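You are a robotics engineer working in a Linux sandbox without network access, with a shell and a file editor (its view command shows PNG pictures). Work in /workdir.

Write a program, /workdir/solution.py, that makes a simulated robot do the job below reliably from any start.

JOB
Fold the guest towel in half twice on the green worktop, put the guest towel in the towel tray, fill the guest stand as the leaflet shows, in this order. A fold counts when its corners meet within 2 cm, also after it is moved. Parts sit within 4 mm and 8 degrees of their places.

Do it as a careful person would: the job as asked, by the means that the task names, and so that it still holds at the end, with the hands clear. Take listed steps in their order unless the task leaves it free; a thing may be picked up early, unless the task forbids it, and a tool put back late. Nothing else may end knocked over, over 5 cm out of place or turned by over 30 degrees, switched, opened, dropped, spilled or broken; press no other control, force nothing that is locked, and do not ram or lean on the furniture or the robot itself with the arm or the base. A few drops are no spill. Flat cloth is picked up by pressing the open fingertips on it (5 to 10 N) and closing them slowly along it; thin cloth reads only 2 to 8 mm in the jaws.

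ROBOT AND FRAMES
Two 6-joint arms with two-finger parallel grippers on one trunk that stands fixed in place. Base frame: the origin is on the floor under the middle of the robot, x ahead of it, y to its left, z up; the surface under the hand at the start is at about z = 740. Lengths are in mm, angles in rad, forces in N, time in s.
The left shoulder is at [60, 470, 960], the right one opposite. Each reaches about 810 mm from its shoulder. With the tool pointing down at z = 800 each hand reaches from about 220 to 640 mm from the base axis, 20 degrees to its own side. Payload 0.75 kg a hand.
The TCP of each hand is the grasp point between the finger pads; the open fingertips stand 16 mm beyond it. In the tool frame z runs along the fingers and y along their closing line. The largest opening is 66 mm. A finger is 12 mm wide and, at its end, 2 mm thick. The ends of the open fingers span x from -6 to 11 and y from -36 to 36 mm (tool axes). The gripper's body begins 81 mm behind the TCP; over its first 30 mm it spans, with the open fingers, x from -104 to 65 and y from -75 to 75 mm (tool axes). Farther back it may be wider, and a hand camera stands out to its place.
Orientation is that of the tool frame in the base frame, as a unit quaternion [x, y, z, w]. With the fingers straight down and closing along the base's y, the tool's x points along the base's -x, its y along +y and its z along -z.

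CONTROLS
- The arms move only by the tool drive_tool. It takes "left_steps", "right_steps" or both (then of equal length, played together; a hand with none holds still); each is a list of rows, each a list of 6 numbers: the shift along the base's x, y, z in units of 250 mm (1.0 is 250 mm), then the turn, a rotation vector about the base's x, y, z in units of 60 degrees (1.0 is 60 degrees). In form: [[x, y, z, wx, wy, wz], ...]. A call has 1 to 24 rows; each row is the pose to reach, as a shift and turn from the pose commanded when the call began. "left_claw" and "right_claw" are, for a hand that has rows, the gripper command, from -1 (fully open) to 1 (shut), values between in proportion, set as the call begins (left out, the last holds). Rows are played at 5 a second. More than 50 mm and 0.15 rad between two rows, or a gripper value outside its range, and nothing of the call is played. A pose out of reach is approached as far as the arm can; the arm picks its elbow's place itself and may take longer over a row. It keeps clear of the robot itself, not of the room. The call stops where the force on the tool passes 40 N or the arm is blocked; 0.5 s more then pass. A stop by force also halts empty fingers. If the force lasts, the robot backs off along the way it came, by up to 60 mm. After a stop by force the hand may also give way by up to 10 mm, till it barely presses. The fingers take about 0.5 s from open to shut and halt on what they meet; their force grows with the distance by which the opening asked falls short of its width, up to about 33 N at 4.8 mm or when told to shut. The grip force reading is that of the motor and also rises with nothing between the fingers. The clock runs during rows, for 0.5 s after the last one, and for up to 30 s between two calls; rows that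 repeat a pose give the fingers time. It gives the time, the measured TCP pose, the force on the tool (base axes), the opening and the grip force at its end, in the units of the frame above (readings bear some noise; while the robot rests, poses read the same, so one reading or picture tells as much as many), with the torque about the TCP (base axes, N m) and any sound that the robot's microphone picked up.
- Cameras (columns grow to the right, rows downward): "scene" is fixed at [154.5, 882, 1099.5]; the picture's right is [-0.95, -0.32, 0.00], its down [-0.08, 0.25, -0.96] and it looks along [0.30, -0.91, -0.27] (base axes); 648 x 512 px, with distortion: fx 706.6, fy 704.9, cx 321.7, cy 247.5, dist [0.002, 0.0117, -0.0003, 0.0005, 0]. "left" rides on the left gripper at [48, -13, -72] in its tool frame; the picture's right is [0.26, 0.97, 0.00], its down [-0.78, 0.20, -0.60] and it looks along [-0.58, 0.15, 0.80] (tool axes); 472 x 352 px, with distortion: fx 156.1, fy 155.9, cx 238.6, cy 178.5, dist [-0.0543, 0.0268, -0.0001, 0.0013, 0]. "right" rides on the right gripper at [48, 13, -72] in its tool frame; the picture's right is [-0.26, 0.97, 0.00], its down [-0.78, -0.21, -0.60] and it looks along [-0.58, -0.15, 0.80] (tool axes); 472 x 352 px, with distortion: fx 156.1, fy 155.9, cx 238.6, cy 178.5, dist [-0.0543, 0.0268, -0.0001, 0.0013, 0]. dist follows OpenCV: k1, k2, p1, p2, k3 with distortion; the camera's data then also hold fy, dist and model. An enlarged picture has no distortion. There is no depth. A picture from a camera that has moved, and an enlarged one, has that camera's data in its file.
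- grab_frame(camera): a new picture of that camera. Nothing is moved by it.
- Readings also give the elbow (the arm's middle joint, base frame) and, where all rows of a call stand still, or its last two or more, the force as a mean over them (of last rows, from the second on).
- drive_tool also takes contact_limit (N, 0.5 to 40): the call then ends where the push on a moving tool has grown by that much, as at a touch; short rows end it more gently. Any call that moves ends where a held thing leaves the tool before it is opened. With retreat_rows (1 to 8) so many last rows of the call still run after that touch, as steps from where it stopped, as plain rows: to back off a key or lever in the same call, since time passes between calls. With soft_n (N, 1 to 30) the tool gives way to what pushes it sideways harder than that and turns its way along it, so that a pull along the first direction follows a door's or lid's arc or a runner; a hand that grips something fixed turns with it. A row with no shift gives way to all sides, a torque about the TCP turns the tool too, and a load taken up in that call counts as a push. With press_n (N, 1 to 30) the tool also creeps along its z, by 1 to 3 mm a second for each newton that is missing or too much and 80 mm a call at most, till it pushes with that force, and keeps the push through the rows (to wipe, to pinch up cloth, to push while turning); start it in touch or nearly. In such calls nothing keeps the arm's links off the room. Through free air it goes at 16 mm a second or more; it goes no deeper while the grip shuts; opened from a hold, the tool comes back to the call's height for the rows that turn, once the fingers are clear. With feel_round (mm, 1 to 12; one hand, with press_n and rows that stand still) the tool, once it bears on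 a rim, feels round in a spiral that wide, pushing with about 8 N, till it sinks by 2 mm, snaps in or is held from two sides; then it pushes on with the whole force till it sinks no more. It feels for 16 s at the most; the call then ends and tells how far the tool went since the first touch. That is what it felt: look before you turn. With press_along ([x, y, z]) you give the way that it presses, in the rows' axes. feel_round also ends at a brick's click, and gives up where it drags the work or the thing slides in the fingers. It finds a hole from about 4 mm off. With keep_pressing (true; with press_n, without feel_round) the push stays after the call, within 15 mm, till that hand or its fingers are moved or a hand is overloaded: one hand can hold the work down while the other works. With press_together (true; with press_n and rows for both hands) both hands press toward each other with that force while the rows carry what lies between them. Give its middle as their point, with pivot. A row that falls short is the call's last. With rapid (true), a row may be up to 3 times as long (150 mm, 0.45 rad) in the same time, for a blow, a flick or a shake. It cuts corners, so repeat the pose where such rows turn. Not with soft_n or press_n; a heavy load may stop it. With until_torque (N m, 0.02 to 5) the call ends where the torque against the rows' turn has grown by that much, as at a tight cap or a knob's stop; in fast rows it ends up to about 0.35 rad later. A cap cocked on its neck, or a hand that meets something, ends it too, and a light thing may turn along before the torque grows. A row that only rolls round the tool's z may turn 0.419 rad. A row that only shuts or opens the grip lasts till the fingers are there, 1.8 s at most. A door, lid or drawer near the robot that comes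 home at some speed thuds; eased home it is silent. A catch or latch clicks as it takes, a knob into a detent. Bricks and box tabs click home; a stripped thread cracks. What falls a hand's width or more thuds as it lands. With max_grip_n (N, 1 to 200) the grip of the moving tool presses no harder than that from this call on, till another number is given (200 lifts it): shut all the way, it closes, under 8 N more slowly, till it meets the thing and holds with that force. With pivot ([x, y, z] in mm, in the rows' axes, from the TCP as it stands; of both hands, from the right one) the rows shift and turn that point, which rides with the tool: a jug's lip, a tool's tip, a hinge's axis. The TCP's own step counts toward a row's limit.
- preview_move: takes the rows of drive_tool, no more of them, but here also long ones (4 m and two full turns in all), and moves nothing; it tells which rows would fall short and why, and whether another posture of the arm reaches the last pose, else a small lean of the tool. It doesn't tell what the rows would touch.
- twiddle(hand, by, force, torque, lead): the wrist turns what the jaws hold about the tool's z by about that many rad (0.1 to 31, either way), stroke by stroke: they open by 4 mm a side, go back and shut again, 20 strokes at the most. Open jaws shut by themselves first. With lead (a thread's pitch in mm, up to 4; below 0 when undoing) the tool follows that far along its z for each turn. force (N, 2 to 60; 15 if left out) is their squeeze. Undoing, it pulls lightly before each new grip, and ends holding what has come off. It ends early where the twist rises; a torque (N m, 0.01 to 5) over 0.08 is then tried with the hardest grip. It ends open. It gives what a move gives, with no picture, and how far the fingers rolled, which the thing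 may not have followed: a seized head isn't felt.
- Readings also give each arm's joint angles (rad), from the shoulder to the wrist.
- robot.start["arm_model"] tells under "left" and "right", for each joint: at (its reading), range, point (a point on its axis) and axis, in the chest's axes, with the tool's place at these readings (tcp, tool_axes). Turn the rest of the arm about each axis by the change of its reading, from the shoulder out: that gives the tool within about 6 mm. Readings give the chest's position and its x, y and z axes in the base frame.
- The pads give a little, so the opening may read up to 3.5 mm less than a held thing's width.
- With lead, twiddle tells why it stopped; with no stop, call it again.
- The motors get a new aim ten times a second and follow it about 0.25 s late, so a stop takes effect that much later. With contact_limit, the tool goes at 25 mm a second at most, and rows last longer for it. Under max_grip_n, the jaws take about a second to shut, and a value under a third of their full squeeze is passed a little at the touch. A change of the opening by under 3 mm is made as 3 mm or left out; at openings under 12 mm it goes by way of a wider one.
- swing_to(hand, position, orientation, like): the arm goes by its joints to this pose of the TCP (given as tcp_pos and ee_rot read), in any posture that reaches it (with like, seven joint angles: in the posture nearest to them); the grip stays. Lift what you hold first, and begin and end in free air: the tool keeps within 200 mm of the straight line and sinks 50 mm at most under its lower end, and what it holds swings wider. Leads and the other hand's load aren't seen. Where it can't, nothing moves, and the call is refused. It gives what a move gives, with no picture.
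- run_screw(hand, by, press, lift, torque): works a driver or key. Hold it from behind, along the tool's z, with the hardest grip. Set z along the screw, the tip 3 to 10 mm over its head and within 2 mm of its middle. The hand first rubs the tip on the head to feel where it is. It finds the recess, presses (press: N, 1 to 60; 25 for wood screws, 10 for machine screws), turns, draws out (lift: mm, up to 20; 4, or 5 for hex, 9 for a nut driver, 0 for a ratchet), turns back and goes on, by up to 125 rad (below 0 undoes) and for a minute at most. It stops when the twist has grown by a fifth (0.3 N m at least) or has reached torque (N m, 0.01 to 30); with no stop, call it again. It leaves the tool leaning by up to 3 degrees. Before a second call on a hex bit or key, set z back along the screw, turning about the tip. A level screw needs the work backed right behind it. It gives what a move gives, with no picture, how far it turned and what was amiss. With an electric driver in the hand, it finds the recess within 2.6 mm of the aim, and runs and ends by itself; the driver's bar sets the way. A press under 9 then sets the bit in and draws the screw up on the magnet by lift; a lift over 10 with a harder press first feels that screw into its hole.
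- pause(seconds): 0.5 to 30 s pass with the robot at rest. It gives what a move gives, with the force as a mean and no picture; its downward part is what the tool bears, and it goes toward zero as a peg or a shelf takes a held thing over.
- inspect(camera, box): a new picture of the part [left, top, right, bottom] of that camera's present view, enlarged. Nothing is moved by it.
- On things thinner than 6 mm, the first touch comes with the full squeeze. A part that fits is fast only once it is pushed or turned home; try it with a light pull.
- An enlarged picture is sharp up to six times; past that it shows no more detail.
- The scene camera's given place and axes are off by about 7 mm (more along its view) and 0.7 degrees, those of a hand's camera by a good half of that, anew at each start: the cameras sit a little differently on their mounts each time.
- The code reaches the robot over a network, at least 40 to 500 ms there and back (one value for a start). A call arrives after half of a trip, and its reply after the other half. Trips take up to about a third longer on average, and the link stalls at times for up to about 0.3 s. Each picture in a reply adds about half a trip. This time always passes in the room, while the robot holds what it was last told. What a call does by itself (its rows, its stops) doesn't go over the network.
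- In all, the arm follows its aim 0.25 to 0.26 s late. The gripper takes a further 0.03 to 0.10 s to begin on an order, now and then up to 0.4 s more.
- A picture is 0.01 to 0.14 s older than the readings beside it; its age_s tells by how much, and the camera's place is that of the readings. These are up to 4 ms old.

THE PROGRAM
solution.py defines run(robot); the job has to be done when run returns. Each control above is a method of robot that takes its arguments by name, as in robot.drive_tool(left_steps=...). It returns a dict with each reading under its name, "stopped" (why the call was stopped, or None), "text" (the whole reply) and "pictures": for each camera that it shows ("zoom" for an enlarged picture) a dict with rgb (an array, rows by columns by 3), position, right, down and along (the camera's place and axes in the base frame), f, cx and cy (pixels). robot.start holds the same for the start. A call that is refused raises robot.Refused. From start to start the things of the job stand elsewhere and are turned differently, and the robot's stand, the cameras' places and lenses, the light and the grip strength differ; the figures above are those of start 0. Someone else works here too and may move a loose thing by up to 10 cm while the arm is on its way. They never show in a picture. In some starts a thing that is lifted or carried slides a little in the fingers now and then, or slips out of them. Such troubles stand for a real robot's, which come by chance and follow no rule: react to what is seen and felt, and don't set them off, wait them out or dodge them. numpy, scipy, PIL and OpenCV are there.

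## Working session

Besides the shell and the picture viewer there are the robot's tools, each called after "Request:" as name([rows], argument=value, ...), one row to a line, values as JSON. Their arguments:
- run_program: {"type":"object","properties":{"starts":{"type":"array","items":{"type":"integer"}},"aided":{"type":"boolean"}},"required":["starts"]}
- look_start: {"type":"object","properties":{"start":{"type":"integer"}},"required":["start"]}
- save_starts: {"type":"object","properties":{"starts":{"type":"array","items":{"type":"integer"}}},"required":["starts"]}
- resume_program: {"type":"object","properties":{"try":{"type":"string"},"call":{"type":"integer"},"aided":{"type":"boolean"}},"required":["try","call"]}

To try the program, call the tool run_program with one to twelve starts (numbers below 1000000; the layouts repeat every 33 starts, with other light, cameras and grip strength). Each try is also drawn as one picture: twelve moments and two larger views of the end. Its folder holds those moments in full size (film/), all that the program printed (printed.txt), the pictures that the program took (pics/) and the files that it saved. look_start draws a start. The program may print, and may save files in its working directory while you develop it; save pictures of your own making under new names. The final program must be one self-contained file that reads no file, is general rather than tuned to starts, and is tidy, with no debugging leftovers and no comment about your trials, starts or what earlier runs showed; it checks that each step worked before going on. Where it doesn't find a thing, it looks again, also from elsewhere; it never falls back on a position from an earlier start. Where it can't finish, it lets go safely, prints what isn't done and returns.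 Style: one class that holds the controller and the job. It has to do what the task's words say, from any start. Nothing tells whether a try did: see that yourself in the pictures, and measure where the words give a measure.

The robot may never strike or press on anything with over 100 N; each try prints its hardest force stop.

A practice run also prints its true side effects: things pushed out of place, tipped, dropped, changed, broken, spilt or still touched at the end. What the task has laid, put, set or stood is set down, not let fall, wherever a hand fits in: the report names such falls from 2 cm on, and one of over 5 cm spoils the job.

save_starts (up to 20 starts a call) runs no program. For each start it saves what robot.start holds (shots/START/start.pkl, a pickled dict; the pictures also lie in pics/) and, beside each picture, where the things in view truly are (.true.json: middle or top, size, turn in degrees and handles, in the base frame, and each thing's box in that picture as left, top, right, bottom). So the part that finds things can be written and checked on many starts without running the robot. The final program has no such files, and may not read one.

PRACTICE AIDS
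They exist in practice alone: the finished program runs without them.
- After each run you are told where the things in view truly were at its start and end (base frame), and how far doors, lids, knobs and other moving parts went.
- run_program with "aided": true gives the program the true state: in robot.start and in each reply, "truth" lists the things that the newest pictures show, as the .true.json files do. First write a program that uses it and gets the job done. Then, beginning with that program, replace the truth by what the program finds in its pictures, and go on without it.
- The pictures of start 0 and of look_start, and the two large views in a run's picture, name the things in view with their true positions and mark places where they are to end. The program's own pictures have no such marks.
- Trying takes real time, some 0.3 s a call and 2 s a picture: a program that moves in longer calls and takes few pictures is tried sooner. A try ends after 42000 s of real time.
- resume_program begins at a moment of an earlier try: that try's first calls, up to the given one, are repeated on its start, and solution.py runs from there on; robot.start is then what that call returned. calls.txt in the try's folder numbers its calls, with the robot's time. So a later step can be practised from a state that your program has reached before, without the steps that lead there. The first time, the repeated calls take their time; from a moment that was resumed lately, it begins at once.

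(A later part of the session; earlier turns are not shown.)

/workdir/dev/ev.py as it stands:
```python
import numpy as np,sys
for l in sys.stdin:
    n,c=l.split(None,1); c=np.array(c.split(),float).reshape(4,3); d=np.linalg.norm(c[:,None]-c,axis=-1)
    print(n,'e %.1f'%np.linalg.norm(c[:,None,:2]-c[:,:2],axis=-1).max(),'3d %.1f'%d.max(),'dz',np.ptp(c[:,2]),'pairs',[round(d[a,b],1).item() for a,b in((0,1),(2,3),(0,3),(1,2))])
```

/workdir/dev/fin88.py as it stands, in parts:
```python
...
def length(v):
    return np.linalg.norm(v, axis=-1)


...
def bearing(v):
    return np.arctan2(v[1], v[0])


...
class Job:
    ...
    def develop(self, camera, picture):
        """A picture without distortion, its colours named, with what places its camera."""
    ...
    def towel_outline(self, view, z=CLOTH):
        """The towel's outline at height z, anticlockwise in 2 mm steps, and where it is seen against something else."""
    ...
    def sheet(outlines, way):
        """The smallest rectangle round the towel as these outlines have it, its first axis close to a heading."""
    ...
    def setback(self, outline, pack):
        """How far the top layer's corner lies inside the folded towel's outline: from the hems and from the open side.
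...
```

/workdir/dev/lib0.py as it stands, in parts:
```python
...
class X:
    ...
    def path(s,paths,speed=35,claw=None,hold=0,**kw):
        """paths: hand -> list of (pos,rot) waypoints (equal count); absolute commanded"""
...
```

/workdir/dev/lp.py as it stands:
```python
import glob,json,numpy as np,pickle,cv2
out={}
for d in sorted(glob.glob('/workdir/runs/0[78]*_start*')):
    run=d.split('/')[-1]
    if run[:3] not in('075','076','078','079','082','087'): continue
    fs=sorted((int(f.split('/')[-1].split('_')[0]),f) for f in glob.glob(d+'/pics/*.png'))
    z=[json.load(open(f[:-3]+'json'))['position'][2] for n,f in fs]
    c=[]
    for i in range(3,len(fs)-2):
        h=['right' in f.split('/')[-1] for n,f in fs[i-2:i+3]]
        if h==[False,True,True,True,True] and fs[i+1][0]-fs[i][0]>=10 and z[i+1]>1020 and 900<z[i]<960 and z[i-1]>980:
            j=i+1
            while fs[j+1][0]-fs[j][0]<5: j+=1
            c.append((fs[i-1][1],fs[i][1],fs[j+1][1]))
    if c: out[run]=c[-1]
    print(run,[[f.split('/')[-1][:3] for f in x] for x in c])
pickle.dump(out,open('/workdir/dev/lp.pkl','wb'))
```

Request:
run_program(starts=[396,397,398,399,400,401,402,403,404,405,406,407])

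```text
start 396: the program ran to its end; ended at 1273 s after 703 calls; force stops 0; side effects: none; picture: runs/088_start396/film.png
truly, at the start (base frame, mm): guest towel middle [406.0, -287.0, 763.0], its own corners [[317.0, -277.0, 743.0], [398.0, -348.0, 743.0], [534.0, -352.0, 743.0], [334.0, -262.0, 794.0]], 23% lying open; green worktop top [523.0, -185.0, 740.0], turned -95.0 degrees; towel tray top [449.0, -515.0, 744.0], turned -78.0 degrees; cotton pot middle [439.0, 362.0, 761.0], turned 60.0 degrees; guest tumbler middle [310.0, 209.0, 776.0], turned -147.0 degrees; wrapped guest soap middle [461.0, 6.0, 754.0], turned -21.0 degrees; blue miniature middle [390.0, 217.0, 777.0], turned 98.0 degrees; yellow miniature middle [547.0, 297.0, 777.0], turned 77.0 degrees; red miniature middle [405.0, -116.0, 777.0], turned 121.0 degrees; purple miniature middle [345.0, -40.0, 777.0], turned -80.0 degrees; pot lid middle [336.0, 31.0, 747.0], turned -104.0 degrees; tumbler cover middle [291.0, -111.0, 747.0], turned -107.0 degrees; towel tray middle [449.0, -515.0, 752.0], turned -78.0 degrees; guest stand middle [492.0, 164.0, 751.0], turned -95.0 degrees
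truly, at the end (base frame, mm): guest towel middle [444.0, -518.0, 755.0], its own corners [[363.0, -591.0, 765.0], [362.0, -599.0, 747.0], [362.0, -602.0, 752.0], [366.0, -606.0, 759.0]], 27% lying open; green worktop top [523.0, -185.0, 740.0], turned -95.0 degrees; towel tray top [449.0, -515.0, 744.0], turned -78.0 degrees; cotton pot middle [460.0, 90.0, 769.0], turned 32.0 degrees; guest tumbler middle [471.0, 231.0, 784.0], turned -132.0 degrees; wrapped guest soap middle [465.0, 159.0, 762.0], turned 85.0 degrees; blue miniature middle [537.0, 235.0, 785.0], turned 110.0 degrees; yellow miniature middle [533.0, 183.0, 785.0], turned -167.0 degrees; red miniature middle [529.0, 131.0, 785.0], turned 174.0 degrees; purple miniature middle [525.0, 80.0, 785.0], turned -70.0 degrees; pot lid middle [460.0, 90.0, 787.0], turned 142.0 degrees; tumbler cover middle [470.0, 231.0, 817.0], turned -62.0 degrees; towel tray middle [449.0, -515.0, 752.0], turned -78.0 degrees; guest stand middle [492.0, 161.0, 751.0], turned -95.0 degrees
Trying again: the pot lid wasn't where it had been
Mishap: the towel's top corner falls short
The job is done.

start 397: the program ran to its end; ended at 879 s after 587 calls; force stops 0; side effects: none; picture: runs/088_start397/film.png
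truly, at the start (base frame, mm): guest towel middle [458.0, -266.0, 763.0], its own corners [[376.0, -271.0, 743.0], [463.0, -329.0, 743.0], [599.0, -313.0, 743.0], [380.0, -273.0, 797.0]], 24% lying open; green worktop top [602.0, -197.0, 740.0], turned -90.0 degrees; towel tray top [534.0, -540.0, 744.0], turned -91.0 degrees; cotton pot middle [291.0, 298.0, 761.0], turned -70.0 degrees; guest tumbler middle [308.0, -33.0, 776.0], turned -122.0 degrees; wrapped guest soap middle [560.0, -25.0, 754.0], turned -31.0 degrees; blue miniature middle [360.0, 141.0, 777.0], turned -57.0 degrees; yellow miniature middle [426.0, 76.0, 777.0], turned -1.0 degrees; red miniature middle [284.0, 108.0, 777.0], turned 172.0 degrees; purple miniature middle [480.0, 13.0, 777.0], turned 89.0 degrees; pot lid middle [418.0, 236.0, 747.0], turned -158.0 degrees; tumbler cover middle [405.0, -82.0, 747.0], turned -1.0 degrees; guest stand middle [541.0, 148.0, 751.0], turned -90.0 degrees
truly, at the end (base frame, mm): guest towel middle [536.0, -550.0, 756.0], its own corners [[431.0, -594.0, 747.0], [434.0, -593.0, 773.0], [431.0, -606.0, 759.0], [432.0, -604.0, 753.0]], 26% lying open; green worktop top [602.0, -197.0, 740.0], turned -90.0 degrees; towel tray top [534.0, -540.0, 744.0], turned -91.0 degrees; cotton pot middle [514.0, 78.0, 769.0], turned -131.0 degrees; guest tumbler middle [515.0, 217.0, 784.0], turned -87.0 degrees; wrapped guest soap middle [514.0, 146.0, 762.0], turned -91.0 degrees; blue miniature middle [581.0, 227.0, 785.0], turned -24.0 degrees; yellow miniature middle [580.0, 174.0, 785.0], turned 15.0 degrees; red miniature middle [580.0, 123.0, 785.0], turned -85.0 degrees; purple miniature middle [579.0, 71.0, 785.0], turned -170.0 degrees; pot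 lid middle [514.0, 78.0, 787.0], turned -165.0 degrees; tumbler cover middle [515.0, 217.0, 817.0], turned -75.0 degrees; towel tray middle [534.0, -540.0, 752.0], turned -91.0 degrees
The job is done.

start 398: the program ran to its end; ended at 840 s after 538 calls; force stops 0; side effects: none; picture: runs/088_start398/film.png
truly, at the start (base frame, mm): guest towel middle [461.0, -57.0, 763.0], its own corners [[373.0, -38.0, 743.0], [450.0, -124.0, 743.0], [573.0, -151.0, 743.0], [384.0, -25.0, 770.0]], 24% lying open; green worktop top [620.0, -25.0, 740.0], turned -95.0 degrees; cotton pot middle [507.0, 516.0, 761.0], turned -97.0 degrees; guest tumbler middle [439.0, 387.0, 776.0], turned 172.0 degrees; wrapped guest soap middle [489.0, 176.0, 754.0], turned -27.0 degrees; blue miniature middle [361.0, 386.0, 777.0], turned -118.0 degrees; yellow miniature middle [453.0, 458.0, 777.0], turned 13.0 degrees; red miniature middle [432.0, 164.0, 777.0], turned 4.0 degrees; purple miniature middle [371.0, 38.0, 777.0], turned -26.0 degrees; pot lid middle [351.0, 284.0, 747.0], turned 122.0 degrees; tumbler cover middle [325.0, 139.0, 747.0], turned -111.0 degrees; guest stand middle [586.0, 324.0, 751.0], turned -95.0 degrees
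truly, at the end (base frame, mm): guest towel middle [555.0, -435.0, 756.0], its own corners [[494.0, -516.0, 767.0], [478.0, -517.0, 747.0], [481.0, -529.0, 753.0], [481.0, -529.0, 759.0]], 27% lying open; green worktop top [620.0, -25.0, 740.0], turned -95.0 degrees; towel tray top [550.0, -430.0, 744.0], turned -68.0 degrees; guest tumbler middle [565.0, 392.0, 784.0], turned 139.0 degrees; wrapped guest soap middle [558.0, 320.0, 762.0], turned -96.0 degrees; blue miniature middle [632.0, 395.0, 785.0], turned -134.0 degrees; yellow miniature middle [627.0, 343.0, 785.0], turned 127.0 degrees; red miniature middle [620.0, 291.0, 785.0], turned 43.0 degrees; purple miniature middle [615.0, 239.0, 785.0], turned 36.0 degrees; pot lid middle [550.0, 253.0, 787.0], turned 97.0 degrees; tumbler cover middle [565.0, 393.0, 817.0], turned -72.0 degrees; towel tray middle [550.0, -430.0, 752.0], turned -68.0 degrees; guest stand middle [584.0, 322.0, 751.0], turned -96.0 degrees
Trying again: the tumbler wasn't where it had been
The job is done.

start 399: the program ran to its end; ended at 1077 s after 725 calls; force stops 0; side effects: none; picture: runs/088_start399/film.png
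truly, at the start (base frame, mm): guest towel middle [350.0, -191.0, 764.0], its own corners [[278.0, -198.0, 743.0], [363.0, -255.0, 743.0], [498.0, -218.0, 743.0], [274.0, -187.0, 797.0]], 23% lying open; green worktop top [558.0, -110.0, 740.0], turned -88.0 degrees; towel tray top [482.0, -489.0, 744.0], turned -69.0 degrees; cotton pot middle [273.0, 176.0, 761.0], turned 0.0 degrees; guest tumbler middle [331.0, 344.0, 776.0], turned -80.0 degrees; wrapped guest soap middle [564.0, -67.0, 754.0], turned -83.0 degrees; blue miniature middle [498.0, 38.0, 777.0], turned -5.0 degrees; yellow miniature middle [381.0, 426.0, 777.0], turned -95.0 degrees; red miniature middle [387.0, 219.0, 777.0], turned 82.0 degrees; purple miniature middle [293.0, 43.0, 777.0], turned 64.0 degrees; pot lid middle [272.0, -59.0, 747.0], turned 155.0 degrees; tumbler cover middle [476.0, -47.0, 747.0], turned -95.0 degrees; guest stand middle [485.0, 232.0, 751.0], turned -88.0 degrees
truly, at the end (base frame, mm): guest towel middle [484.0, -494.0, 756.0], its own corners [[412.0, -587.0, 752.0], [409.0, -588.0, 757.0], [407.0, -575.0, 765.0], [411.0, -576.0, 747.0]], 27% lying open; green worktop top [558.0, -110.0, 740.0], turned -88.0 degrees; towel tray top [482.0, -489.0, 744.0], turned -69.0 degrees; cotton pot middle [463.0, 159.0, 769.0], turned -2.0 degrees; guest tumbler middle [459.0, 299.0, 784.0], turned -102.0 degrees; wrapped guest soap middle [460.0, 227.0, 762.0], turned 92.0 degrees; blue miniature middle [524.0, 311.0, 785.0], turned 21.0 degrees; yellow miniature middle [526.0, 260.0, 785.0], turned -9.0 degrees; red miniature middle [528.0, 208.0, 785.0], turned 114.0 degrees; purple miniature middle [529.0, 155.0, 785.0], turned -177.0 degrees; pot lid middle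 [464.0, 159.0, 787.0], turned 117.0 degrees; tumbler cover middle [460.0, 299.0, 817.0], turned -10.0 degrees; towel tray middle [482.0, -489.0, 752.0], turned -69.0 degrees; guest stand middle [487.0, 232.0, 751.0], turned -88.0 degrees
Mishap: the towel's top corner falls short
Trying again: the soap has turned in the fingers
Trying again: the cotton pot wasn't where it had been
The job is done.

start 400: the program ran to its end; ended at 834 s after 502 calls; force stops 0; side effects: none; picture: runs/088_start400/film.png
truly, at the start (base frame, mm): guest towel middle [474.0, -171.0, 764.0], its own corners [[396.0, -208.0, 743.0], [502.0, -227.0, 743.0], [617.0, -169.0, 743.0], [404.0, -200.0, 793.0]], 23% lying open; green worktop top [607.0, -73.0, 740.0], turned -90.0 degrees; cotton pot middle [292.0, 43.0, 761.0], turned 37.0 degrees; guest tumbler middle [488.0, 435.0, 776.0], turned 45.0 degrees; wrapped guest soap middle [406.0, 27.0, 754.0], turned -135.0 degrees; blue miniature middle [322.0, 257.0, 777.0], turned -44.0 degrees; yellow miniature middle [310.0, 111.0, 777.0], turned 1.0 degrees; red miniature middle [548.0, 43.0, 777.0], turned 83.0 degrees; purple miniature middle [450.0, 335.0, 777.0], turned 93.0 degrees; pot lid middle [419.0, 261.0, 747.0], turned -15.0 degrees; tumbler cover middle [404.0, 144.0, 747.0], turned 151.0 degrees; guest stand middle [545.0, 272.0, 751.0], turned -90.0 degrees
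truly, at the end (base frame, mm): guest towel middle [501.0, -497.0, 756.0], its own corners [[454.0, -597.0, 766.0], [458.0, -602.0, 747.0], [461.0, -606.0, 753.0], [460.0, -607.0, 759.0]], 26% lying open; green worktop top [607.0, -73.0, 740.0], turned -90.0 degrees; towel tray top [499.0, -496.0, 744.0], turned -59.0 degrees; cotton pot middle [520.0, 202.0, 769.0], turned 10.0 degrees; guest tumbler middle [524.0, 341.0, 784.0], turned 33.0 degrees; wrapped guest soap middle [522.0, 270.0, 762.0], turned -91.0 degrees; blue miniature middle [589.0, 351.0, 785.0], turned -20.0 degrees; yellow miniature middle [588.0, 300.0, 785.0], turned 162.0 degrees; red miniature middle [587.0, 247.0, 785.0], turned 147.0 degrees; purple miniature middle [586.0, 195.0, 785.0], turned 128.0 degrees; pot lid middle [519.0, 202.0, 787.0], turned -16.0 degrees; tumbler cover middle [524.0, 341.0, 817.0], turned 145.0 degrees; towel tray middle [499.0, -496.0, 752.0], turned -59.0 degrees; guest stand middle [548.0, 274.0, 751.0], turned -91.0 degrees
The job is done.

start 401: the program ran to its end; ended at 756 s after 504 calls; force stops 0; side effects: none; picture: runs/088_start401/film.png
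truly, at the start (base frame, mm): guest towel middle [458.0, -178.0, 764.0], its own corners [[368.0, -191.0, 743.0], [467.0, -239.0, 743.0], [602.0, -215.0, 743.0], [380.0, -167.0, 794.0]], 23% lying open; green worktop top [555.0, -94.0, 740.0], turned -84.0 degrees; towel tray top [523.0, -459.0, 744.0], turned -55.0 degrees; cotton pot middle [398.0, 41.0, 761.0], turned 109.0 degrees; guest tumbler middle [277.0, 421.0, 776.0], turned 98.0 degrees; wrapped guest soap middle [533.0, -17.0, 754.0], turned -92.0 degrees; blue miniature middle [342.0, -67.0, 777.0], turned -170.0 degrees; yellow miniature middle [371.0, 402.0, 777.0], turned -159.0 degrees; red miniature middle [515.0, 85.0, 777.0], turned 106.0 degrees; purple miniature middle [319.0, 307.0, 777.0], turned 33.0 degrees; pot lid middle [273.0, 217.0, 747.0], turned -136.0 degrees; tumbler cover middle [245.0, -91.0, 747.0], turned 31.0 degrees; guest stand middle [458.0, 242.0, 751.0], turned -84.0 degrees; leaflet middle [696.0, 179.0, 873.0], turned -85.0 degrees
truly, at the end (base frame, mm): guest towel middle [527.0, -462.0, 756.0], its own corners [[482.0, -559.0, 767.0], [478.0, -569.0, 747.0], [481.0, -573.0, 752.0], [486.0, -571.0, 759.0]], 27% lying open; green worktop top [555.0, -94.0, 740.0], turned -84.0 degrees; towel tray top [523.0, -459.0, 744.0], turned -55.0 degrees; cotton pot middle [443.0, 166.0, 769.0], turned 99.0 degrees; guest tumbler middle [426.0, 305.0, 784.0], turned 52.0 degrees; wrapped guest soap middle [434.0, 233.0, 762.0], turned -83.0 degrees; blue miniature middle [490.0, 323.0, 785.0], turned -125.0 degrees; yellow miniature middle [497.0, 272.0, 785.0], turned 2.0 degrees; red miniature middle [503.0, 221.0, 785.0], turned -168.0 degrees; purple miniature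 middle [509.0, 169.0, 785.0], turned 100.0 degrees; pot lid middle [443.0, 165.0, 787.0], turned -171.0 degrees; tumbler cover middle [425.0, 306.0, 817.0], turned 146.0 degrees; towel tray middle [523.0, -459.0, 752.0], turned -55.0 degrees; guest stand middle [460.0, 241.0, 751.0], turned -83.0 degrees
Trying again: the tumbler cover has been moved
The job is done.

start 402: the program ran to its end; ended at 1247 s after 808 calls; force stops 0; side effects: none; picture: runs/088_start402/film.png
truly, at the start (base frame, mm): guest towel middle [386.0, -187.0, 763.0], its own corners [[305.0, -191.0, 743.0], [393.0, -250.0, 743.0], [506.0, -259.0, 743.0], [315.0, -165.0, 785.0]], 24% lying open; green worktop top [534.0, -122.0, 740.0], turned -95.0 degrees; towel tray top [383.0, -409.0, 744.0], turned -82.0 degrees; cotton pot middle [502.0, 39.0, 761.0], turned -68.0 degrees; guest tumbler middle [389.0, 308.0, 776.0], turned -85.0 degrees; wrapped guest soap middle [476.0, -42.0, 754.0], turned 59.0 degrees; blue miniature middle [307.0, 241.0, 777.0], turned -141.0 degrees; yellow miniature middle [428.0, 447.0, 777.0], turned -37.0 degrees; red miniature middle [589.0, 52.0, 777.0], turned 141.0 degrees; purple miniature middle [383.0, 382.0, 777.0], turned -175.0 degrees; pot lid middle [350.0, 21.0, 747.0], turned -163.0 degrees; tumbler cover middle [297.0, 144.0, 747.0], turned 98.0 degrees; guest stand middle [506.0, 227.0, 751.0], turned -95.0 degrees; towel tray middle [383.0, -409.0, 752.0], turned -82.0 degrees; leaflet middle [750.0, 18.0, 873.0], turned -100.0 degrees
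truly, at the end (base frame, mm): guest towel middle [389.0, -410.0, 759.0], its own corners [[303.0, -480.0, 747.0], [302.0, -476.0, 771.0], [296.0, -482.0, 761.0], [305.0, -484.0, 752.0]], 25% lying open; green worktop top [534.0, -122.0, 740.0], turned -95.0 degrees; towel tray top [383.0, -409.0, 744.0], turned -82.0 degrees; cotton pot middle [472.0, 160.0, 769.0], turned -2.0 degrees; guest tumbler middle [483.0, 300.0, 784.0], turned -80.0 degrees; wrapped guest soap middle [477.0, 228.0, 762.0], turned 84.0 degrees; blue miniature middle [550.0, 304.0, 785.0], turned -129.0 degrees; yellow miniature middle [546.0, 252.0, 785.0], turned 61.0 degrees; red miniature middle [542.0, 200.0, 785.0], turned -118.0 degrees; purple miniature middle [537.0, 149.0, 785.0], turned -80.0 degrees; pot lid middle [472.0, 160.0, 787.0], turned -139.0 degrees; tumbler cover middle [483.0, 300.0, 817.0], turned 129.0 degrees; towel tray middle [383.0, -409.0, 752.0], turned -82.0 degrees; guest stand middle [504.0, 230.0, 751.0], turned -95.0 degrees
Mishap: the towel's hem doesn't lie flat
Mishap: the towel's hem doesn't lie flat
Trying again: the pot lid has turned in the fingers
Trying again: the pot lid doesn't go into its place
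The job is done.

start 403: the program ran to its end; ended at 1256 s after 758 calls; force stops 0; side effects: none; picture: runs/088_start403/film.png
truly, at the start (base frame, mm): guest towel middle [533.0, -177.0, 765.0], its own corners [[442.0, -166.0, 743.0], [518.0, -240.0, 743.0], [657.0, -255.0, 743.0], [459.0, -150.0, 796.0]], 23% lying open; towel tray top [421.0, -571.0, 744.0], turned -116.0 degrees; cotton pot middle [499.0, 203.0, 761.0], turned -177.0 degrees; guest tumbler middle [390.0, 152.0, 776.0], turned 24.0 degrees; wrapped guest soap middle [563.0, -65.0, 754.0], turned -69.0 degrees; blue miniature middle [556.0, -5.0, 777.0], turned 51.0 degrees; yellow miniature middle [560.0, 393.0, 777.0], turned -89.0 degrees; red miniature middle [367.0, -85.0, 777.0], turned -34.0 degrees; purple miniature middle [490.0, 86.0, 777.0], turned 91.0 degrees; pot lid middle [392.0, 340.0, 747.0], turned -6.0 degrees; tumbler cover middle [452.0, -21.0, 747.0], turned 133.0 degrees
truly, at the end (base frame, mm): guest towel middle [422.0, -577.0, 759.0], its own corners [[319.0, -571.0, 747.0], [307.0, -576.0, 765.0], [302.0, -586.0, 753.0], [312.0, -580.0, 750.0]], 26% lying open; green worktop top [644.0, -161.0, 740.0], turned -94.0 degrees; towel tray top [421.0, -571.0, 744.0], turned -116.0 degrees; cotton pot middle [580.0, 116.0, 769.0], turned 124.0 degrees; guest tumbler middle [590.0, 255.0, 784.0], turned 46.0 degrees; wrapped guest soap middle [585.0, 184.0, 762.0], turned 86.0 degrees; blue miniature middle [656.0, 262.0, 785.0], turned 78.0 degrees; yellow miniature middle [653.0, 210.0, 785.0], turned -24.0 degrees; red miniature middle [649.0, 158.0, 785.0], turned 67.0 degrees; purple miniature middle [645.0, 105.0, 785.0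], turned 136.0 degrees; pot lid middle [581.0, 115.0, 787.0], turned -54.0 degrees; tumbler cover middle [590.0, 255.0, 817.0], turned -141.0 degrees; towel tray middle [421.0, -571.0, 752.0], turned -116.0 degrees
Mishap: the towel's top corner falls short
The job is done.

start 404: the program ran to its end; ended at 684 s after 484 calls; force stops 0; side effects: none; picture: runs/088_start404/film.png
truly, at the start (base frame, mm): guest towel middle [443.0, -131.0, 764.0], its own corners [[339.0, -139.0, 743.0], [441.0, -192.0, 743.0], [568.0, -202.0, 743.0], [374.0, -122.0, 797.0]], 22% lying open; green worktop top [598.0, -60.0, 740.0], turned -87.0 degrees; towel tray top [578.0, -452.0, 744.0], turned -87.0 degrees; cotton pot middle [397.0, 297.0, 761.0], turned 131.0 degrees; guest tumbler middle [388.0, 490.0, 776.0], turned -28.0 degrees; wrapped guest soap middle [467.0, 122.0, 754.0], turned 132.0 degrees; blue miniature middle [520.0, 450.0, 777.0], turned -23.0 degrees; yellow miniature middle [305.0, 82.0, 777.0], turned 78.0 degrees; red miniature middle [559.0, 44.0, 777.0], turned -119.0 degrees; purple miniature middle [277.0, 353.0, 777.0], turned -3.0 degrees; pot lid middle [334.0, 4.0, 747.0], turned -116.0 degrees; tumbler cover middle [431.0, 27.0, 747.0], turned -162.0 degrees; guest stand middle [518.0, 281.0, 751.0], turned -87.0 degrees; leaflet middle [727.0, 266.0, 873.0], turned -90.0 degrees
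truly, at the end (base frame, mm): guest towel middle [572.0, -450.0, 756.0], its own corners [[484.0, -520.0, 764.0], [477.0, -514.0, 747.0], [481.0, -523.0, 751.0], [481.0, -526.0, 757.0]], 27% lying open; towel tray top [578.0, -452.0, 744.0], turned -87.0 degrees; cotton pot middle [499.0, 207.0, 769.0], turned 104.0 degrees; guest tumbler middle [493.0, 347.0, 784.0], turned -48.0 degrees; wrapped guest soap middle [496.0, 275.0, 762.0], turned 93.0 degrees; blue miniature middle [558.0, 359.0, 785.0], turned -33.0 degrees; yellow miniature middle [560.0, 308.0, 785.0], turned -162.0 degrees; red miniature middle [563.0, 256.0, 785.0], turned 34.0 degrees; purple miniature middle [564.0, 203.0, 785.0], turned 29.0 degrees; pot lid middle [499.0, 207.0, 787.0], turned -54.0 degrees; tumbler cover middle [492.0, 347.0, 817.0], turned -151.0 degrees; guest stand middle [522.0, 280.0, 751.0], turned -87.0 degrees; towel tray middle [578.0, -452.0, 752.0], turned -87.0 degrees
The job is done.

start 405: the program ran to its end; ended at 2627 s after 1294 calls; force stops 0; side effects: none; picture: runs/088_start405/film.png
truly, at the start (base frame, mm): guest towel middle [425.0, -11.0, 763.0], its own corners [[348.0, -53.0, 743.0], [455.0, -65.0, 743.0], [570.0, 9.0, 743.0], [355.0, -37.0, 795.0]], 23% lying open; green worktop top [599.0, 62.0, 740.0], turned -85.0 degrees; towel tray top [599.0, -330.0, 744.0], turned -94.0 degrees; cotton pot middle [483.0, 235.0, 761.0], turned -11.0 degrees; guest tumbler middle [287.0, 378.0, 776.0], turned 170.0 degrees; wrapped guest soap middle [588.0, 115.0, 754.0], turned -43.0 degrees; blue miniature middle [361.0, 644.0, 777.0], turned -116.0 degrees; yellow miniature middle [417.0, 362.0, 777.0], turned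 41.0 degrees; red miniature middle [298.0, 447.0, 777.0], turned -108.0 degrees; purple miniature middle [384.0, 115.0, 777.0], turned 126.0 degrees; pot lid middle [387.0, 234.0, 747.0], turned 164.0 degrees; tumbler cover middle [290.0, 261.0, 747.0], turned -11.0 degrees; guest stand middle [510.0, 401.0, 751.0], turned -85.0 degrees; leaflet middle [727.0, 257.0, 873.0], turned -84.0 degrees
truly, at the end (base frame, mm): guest towel middle [597.0, -336.0, 756.0], its own corners [[493.0, -385.0, 747.0], [503.0, -392.0, 766.0], [498.0, -396.0, 760.0], [494.0, -398.0, 752.0]], 27% lying open; green worktop top [599.0, 62.0, 740.0], turned -85.0 degrees; towel tray top [599.0, -330.0, 744.0], turned -94.0 degrees; cotton pot middle [492.0, 327.0, 769.0], turned -31.0 degrees; guest tumbler middle [481.0, 466.0, 784.0], turned 158.0 degrees; wrapped guest soap middle [487.0, 394.0, 762.0], turned -85.0 degrees; blue miniature middle [546.0, 482.0, 785.0], turned -144.0 degrees; yellow miniature middle [550.0, 431.0, 785.0], turned 111.0 degrees; red miniature middle [554.0, 379.0, 785.0], turned 36.0 degrees; purple miniature middle [559.0, 326.0, 785.0], turned -124.0 degrees; pot lid middle [493.0, 326.0, 787.0], turned -156.0 degrees; tumbler cover middle [482.0, 466.0, 817.0], turned 32.0 degrees; guest stand middle [513.0, 401.0, 751.0], turned -85.0 degrees; towel tray middle [599.0, -330.0, 752.0], turned -94.0 degrees
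Mishap: the towel slipped out
Mishap: the towel's top corner falls short
Mishap: the towel slipped out
Trying again: the pot lid wasn't where it had been
Trying again: the pot lid wasn't where it had been
Trying again: the pot lid wasn't where it had been
Trying again: the pot lid wasn't where it had been
Trying again: the pot lid wasn't where it had been
Trying again: the pot lid wasn't where it had been
Trying again: the pot lid wasn't where it had been
Trying again: the pot lid wasn't where it had been
Trying again: the pot lid wasn't where it had been
Trying again: the pot lid wasn't where it had been
Trying again: the pot lid wasn't where it had been
Trying again: the pot lid wasn't where it had been
Trying again: the pot lid wasn't where it had been
Trying again: the pot lid wasn't where it had been
Trying again: the pot lid wasn't where it had been
Mishap: the pot lid doesn't get to its place
Mishap: the towel's corners don't meet
Mishap: the towel slipped out
Mishap: the towel slipped out
The job is done.

start 406: the program ran to its end; ended at 836 s after 540 calls; force stops 0; side effects: none; picture: runs/088_start406/film.png
truly, at the start (base frame, mm): guest towel middle [476.0, -231.0, 763.0], its own corners [[387.0, -217.0, 743.0], [466.0, -293.0, 743.0], [593.0, -313.0, 743.0], [403.0, -239.0, 799.0]], 23% lying open; green worktop top [648.0, -191.0, 740.0], turned -94.0 degrees; towel tray top [558.0, -526.0, 744.0], turned -120.0 degrees; cotton pot middle [376.0, 237.0, 761.0], turned 20.0 degrees; guest tumbler middle [479.0, 166.0, 776.0], turned -140.0 degrees; wrapped guest soap middle [558.0, -122.0, 754.0], turned 82.0 degrees; blue miniature middle [358.0, 120.0, 777.0], turned -158.0 degrees; yellow miniature middle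 [570.0, -19.0, 777.0], turned 8.0 degrees; red miniature middle [411.0, 66.0, 777.0], turned 4.0 degrees; purple miniature middle [358.0, 66.0, 777.0], turned 132.0 degrees; pot lid middle [624.0, 338.0, 747.0], turned 63.0 degrees; tumbler cover middle [450.0, -88.0, 747.0], turned -161.0 degrees; towel tray middle [558.0, -526.0, 752.0], turned -120.0 degrees; guest stand middle [613.0, 158.0, 751.0], turned -94.0 degrees
truly, at the end (base frame, mm): guest towel middle [550.0, -526.0, 756.0], its own corners [[438.0, -529.0, 765.0], [437.0, -530.0, 747.0], [433.0, -537.0, 752.0], [431.0, -540.0, 757.0]], 27% lying open; green worktop top [648.0, -191.0, 740.0], turned -94.0 degrees; towel tray top [558.0, -526.0, 744.0], turned -120.0 degrees; cotton pot middle [582.0, 88.0, 769.0], turned 30.0 degrees; guest tumbler middle [593.0, 227.0, 784.0], turned -127.0 degrees; wrapped guest soap middle [587.0, 156.0, 762.0], turned -94.0 degrees; blue miniature middle [659.0, 233.0, 785.0], turned -84.0 degrees; yellow miniature middle [654.0, 182.0, 785.0], turned -19.0 degrees; red miniature middle [650.0, 130.0, 785.0], turned 71.0 degrees; purple miniature middle [647.0, 77.0, 785.0], turned -176.0 degrees; pot lid middle [582.0, 87.0, 787.0], turned 63.0 degrees; tumbler cover middle [593.0, 227.0, 817.0], turned -106.0 degrees; towel tray middle [558.0, -526.0, 752.0], turned -120.0 degrees
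Trying again: the red miniature has turned in the fingers
The job is done.

start 407: the program ran to its end; ended at 820 s after 502 calls; force stops 0; side effects: none; picture: runs/088_start407/film.png
truly, at the start (base frame, mm): guest towel middle [455.0, -232.0, 763.0], its own corners [[379.0, -270.0, 743.0], [483.0, -289.0, 743.0], [603.0, -215.0, 743.0], [380.0, -254.0, 790.0]], 23% lying open; green worktop top [581.0, -127.0, 740.0], turned -86.0 degrees; towel tray top [491.0, -546.0, 744.0], turned -70.0 degrees; cotton pot middle [451.0, 58.0, 761.0], turned -103.0 degrees; guest tumbler middle [285.0, 246.0, 776.0], turned -112.0 degrees; wrapped guest soap middle [535.0, -4.0, 754.0], turned -176.0 degrees; blue miniature middle [374.0, 165.0, 777.0], turned 96.0 degrees; yellow miniature middle [301.0, 129.0, 777.0], turned 121.0 degrees; red miniature middle [329.0, 373.0, 777.0], turned 120.0 degrees; purple miniature middle [585.0, 258.0, 777.0], turned -4.0 degrees; pot lid middle [312.0, -13.0, 747.0], turned 48.0 degrees; tumbler cover middle [436.0, -48.0, 747.0], turned -152.0 degrees; guest stand middle [496.0, 212.0, 751.0], turned -86.0 degrees
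truly, at the end (base frame, mm): guest towel middle [488.0, -544.0, 756.0], its own corners [[419.0, -632.0, 766.0], [412.0, -632.0, 747.0], [418.0, -640.0, 751.0], [419.0, -640.0, 757.0]], 26% lying open; green worktop top [581.0, -127.0, 740.0], turned -86.0 degrees; towel tray top [491.0, -546.0, 744.0], turned -70.0 degrees; cotton pot middle [477.0, 137.0, 769.0], turned -71.0 degrees; guest tumbler middle [469.0, 277.0, 784.0], turned -93.0 degrees; wrapped guest soap middle [473.0, 205.0, 762.0], turned 94.0 degrees; blue miniature middle [533.0, 291.0, 785.0], turned 142.0 degrees; yellow miniature middle [537.0, 239.0, 785.0], turned -83.0 degrees; red miniature middle [540.0, 188.0, 785.0], turned 166.0 degrees; purple miniature middle [543.0, 136.0, 785.0], turned -87.0 degrees; pot lid middle [478.0, 137.0, 787.0], turned 60.0 degrees; tumbler cover middle [470.0, 277.0, 817.0], turned -101.0 degrees; towel tray middle [491.0, -546.0, 752.0], turned -70.0 degrees; guest stand middle [499.0, 212.0, 751.0], turned -86.0 degrees
The job is done.
```

```bash
cd /workdir; cmp solution.py dev/fin88.py && cmp solution.py runs/088_start407/solution.py && echo same
cat > dev/c88.txt <<'E'
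396 363 -591 765 362 -599 747 362 -602 752 366 -606 759
397 431 -594 747 434 -593 773 431 -606 759 432 -604 753
398 494 -516 767 478 -517 747 481 -529 753 481 -529 759
399 412 -587 752 409 -588 757 407 -575 765 411 -576 747
400 454 -597 766 458 -602 747 461 -606 753 460 -607 759
401 482 -559 767 478 -569 747 481 -573 752 486 -571 759
402 303 -480 747 302 -476 771 296 -482 761 305 -484 752
403 319 -571 747 307 -576 765 302 -586 753 312 -580 750
404 484 -520 764 477 -514 747 481 -523 751 481 -526 757
405 493 -385 747 503 -392 766 498 -396 760 494 -398 752
406 438 -529 765 437 -530 747 433 -537 752 431 -540 757
407 419 -632 766 412 -632 747 418 -640 751 419 -640 757
E
python3 dev/ev.py < dev/c88.txt
python3 - <<'E'
import numpy as np
# tumbler, soap, blue, yellow, red, purple, lid, cover
S={396:"471 231 465 159 537 235 533 183 529 131 525 80 460 90 470 231",397:"515 217 514 146 581 227 580 174 580 123 579 71 514 78 515 217",
398:"565 392 558 320 632 395 627 343 620 291 615 239 550 253 565 393",399:"459 299 460 227 524 311 526 260 528 208 529 155 464 159 460 299",
400:"524 341 522 270 589 351 588 300 587 247 586 195 519 202 524 341",401:"426 305 434 233 490 323 497 272 503 221 509 169 443 165 425 306",
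402:"483 300 477 228 550 304 546 252 542 200 537 149 472 160 483 300",403:"590 255 585 184 656 262 653 210 649 158 645 105 581 115 590 255",
404:"493 347 496 275 558 359 560 308 563 256 564 203 499 207 492 347",405:"481 466 487 394 546 482 550 431 554 379 559 326 493 326 482 466",
406:"593 227 587 156 659 233 654 182 650 130 647 77 582 87 593 227",407:"469 277 473 205 533 291 537 239 540 188 543 136 478 137 470 277"}
M=np.array([-68-27j,4.3-27j,-78+39.3j,-26+39.3j,26+39.3j,78+39.3j,72-27j,-68-27j])
for k,s in S.items():
    p=np.array(s.split(),float).view(complex); r=np.vdot(M-M.mean(),p-p.mean()); r/=abs(r); c=p.mean()-r*M.mean()
    print(k,'stand from parts %.0f %.0f %.0f deg'%(c.real,c.imag,np.degrees(np.angle(r))),'worst part %.1f mm'%abs(c+r*M-p).max())
E
```

```text
same
396 e 15.3 3d 19.7 dz 18.0 pairs [19.7, 9.0, 16.4, 5.8]
397 e 13.3 3d 26.2 dz 26.0 pairs [26.2, 6.4, 11.7, 19.3]
398 e 18.4 3d 25.6 dz 20.0 pairs [25.6, 6.0, 20.0, 13.7]
399 e 13.2 3d 18.5 dz 18.0 pairs [5.9, 18.5, 12.1, 15.4]
400 e 11.7 3d 20.0 dz 19.0 pairs [20.0, 6.2, 13.6, 7.8]
401 e 14.0 3d 22.7 dz 20.0 pairs [22.7, 8.8, 15.0, 7.1]
402 e 9.2 3d 24.4 dz 24.0 pairs [24.4, 12.9, 6.7, 13.1]
403 e 22.7 3d 23.5 dz 18.0 pairs [22.2, 12.0, 11.8, 16.4]
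404 e 12.6 3d 19.3 dz 17.0 pairs [19.3, 6.7, 9.7, 10.6]
405 e 13.0 3d 22.6 dz 19.0 pairs [22.6, 9.2, 14.0, 8.8]
406 e 13.0 3d 18.1 dz 18.0 pairs [18.1, 6.2, 15.3, 9.5]
407 e 10.6 3d 20.2 dz 19.0 pairs [20.2, 6.1, 12.0, 10.8]
396 stand from parts 492 161 -94 deg worst part 1.0 mm
397 stand from parts 541 149 -91 deg worst part 1.0 mm
398 stand from parts 585 322 -96 deg worst part 1.0 mm
399 stand from parts 488 232 -88 deg worst part 1.3 mm
400 stand from parts 549 274 -91 deg worst part 1.5 mm
401 stand from parts 461 241 -83 deg worst part 1.3 mm
402 stand from parts 505 230 -95 deg worst part 0.7 mm
403 stand from parts 612 186 -94 deg worst part 1.2 mm
404 stand from parts 522 280 -88 deg worst part 1.1 mm
405 stand from parts 514 401 -85 deg worst part 1.2 mm
406 stand from parts 614 158 -94 deg worst part 1.5 mm
407 stand from parts 500 211 -86 deg worst part 1.5 mm
```

View /workdir/runs/088_start405/film.png

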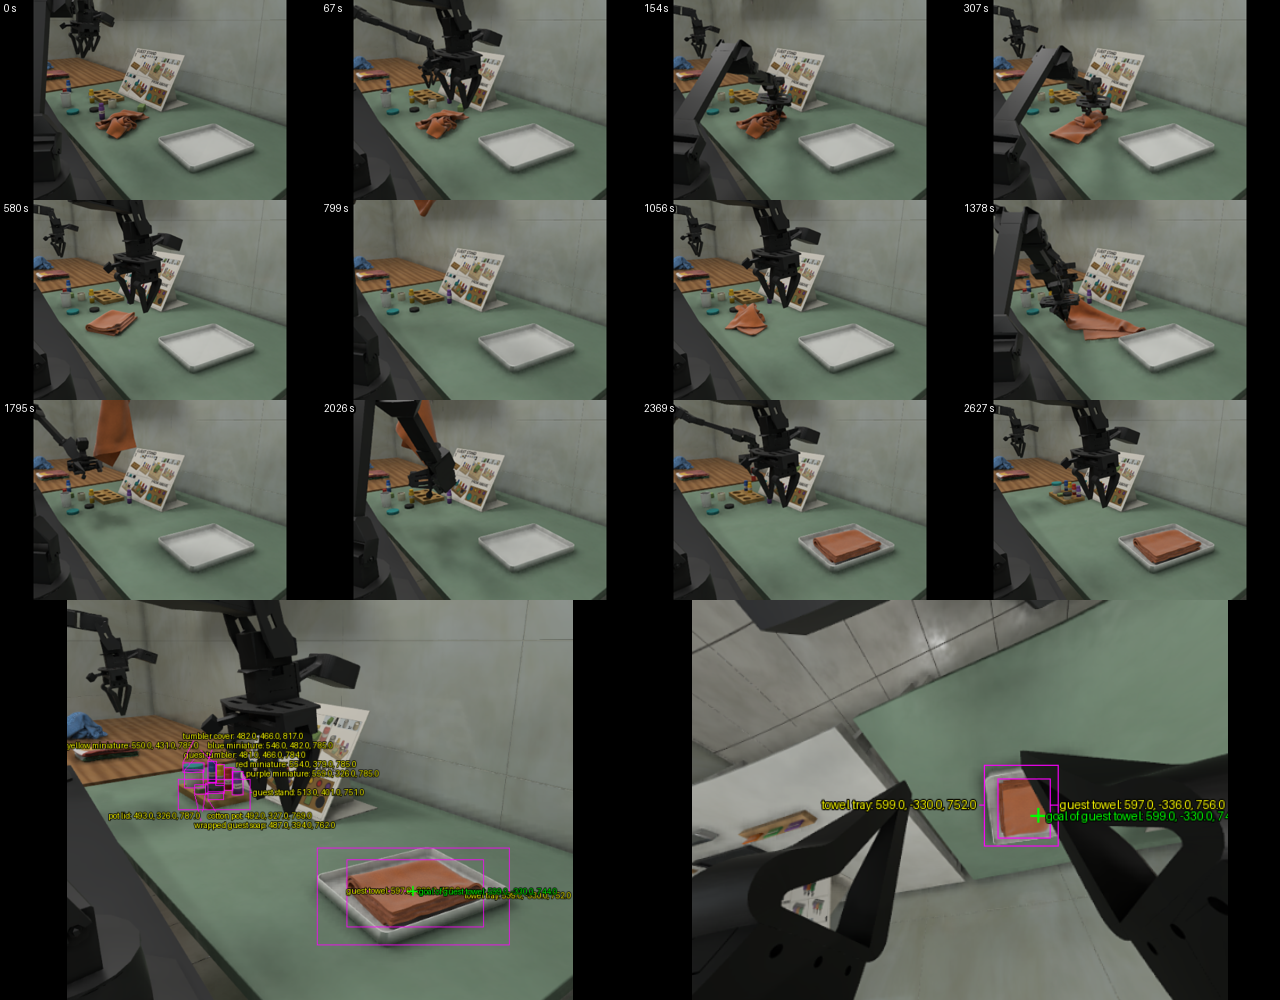

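```bash
cd /workdir; sed -i "s/'082','087')/'082','087','088')/" dev/lp.py; python3 dev/lp.py | grep 088_start403; python3 - <<'E'
import pickle,cv2,numpy as np,json,sys
sys.path.insert(0,'/workdir/dev')
import fin88 as S
fs=pickle.load(open('/workdir/dev/lp.pkl','rb'))['088_start403']
ims=[cv2.resize(cv2.imread(f)[20:260,70:400],None,fx=2.4,fy=2.4,interpolation=cv2.INTER_CUBIC) for f in fs[1:]]
cv2.imwrite('/workdir/view/s403.png',np.hstack(ims))
class R: Refused=KeyError; start=pickle.load(open('/workdir/shots/0/start.pkl','rb'))
def load(f): return dict(json.load(open(f[:-3]+'json')),rgb=cv2.imread(f)[...,::-1].copy())
j=S.Job(R); j.state=R.start; j.develop('right',load('/workdir/runs/088_start403/pics/000_right.png'))
v=j.develop('right',load(fs[1])); o=j.towel_outline(v,S.TABLE+12); o.mask&=S.length(S.MAP_POINTS-v.pos[:2])<270
print('setback before carrying',j.setback(o,j.sheet([o],S.bearing(v.rot[2])-np.pi/2+0.25)))
E
cmp solution.py runs/088_start403/solution.py && echo "solution.py is the tested file"; grep -n "DEBUG\|open(\|imwrite\|truth\|pickle" solution.py; grep -c "^class " solution.py
```

```text
088_start403 [['543', '546', '566']]
setback before carrying [ 0 11]
solution.py is the tested file
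48:# How far the readings may be from the truth. For an arm: joint offsets, sag of shoulder, elbow and wrist,
1
```

View /workdir/view/s403.png

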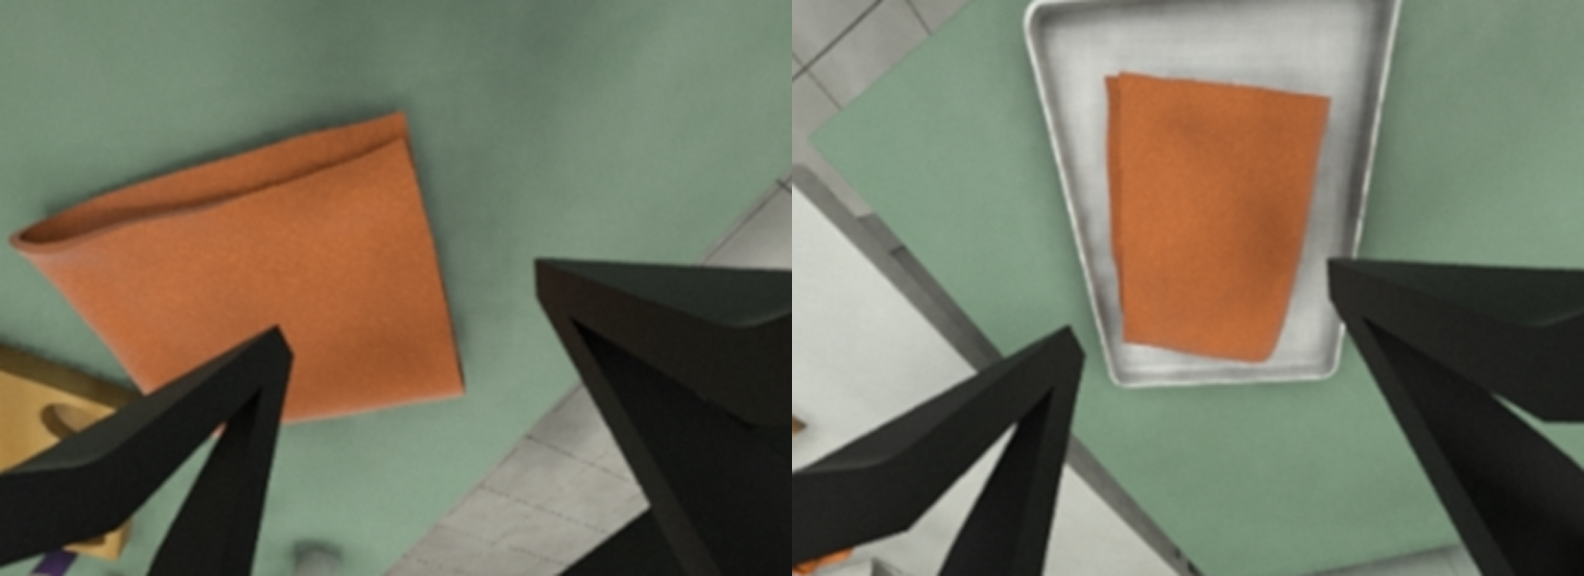

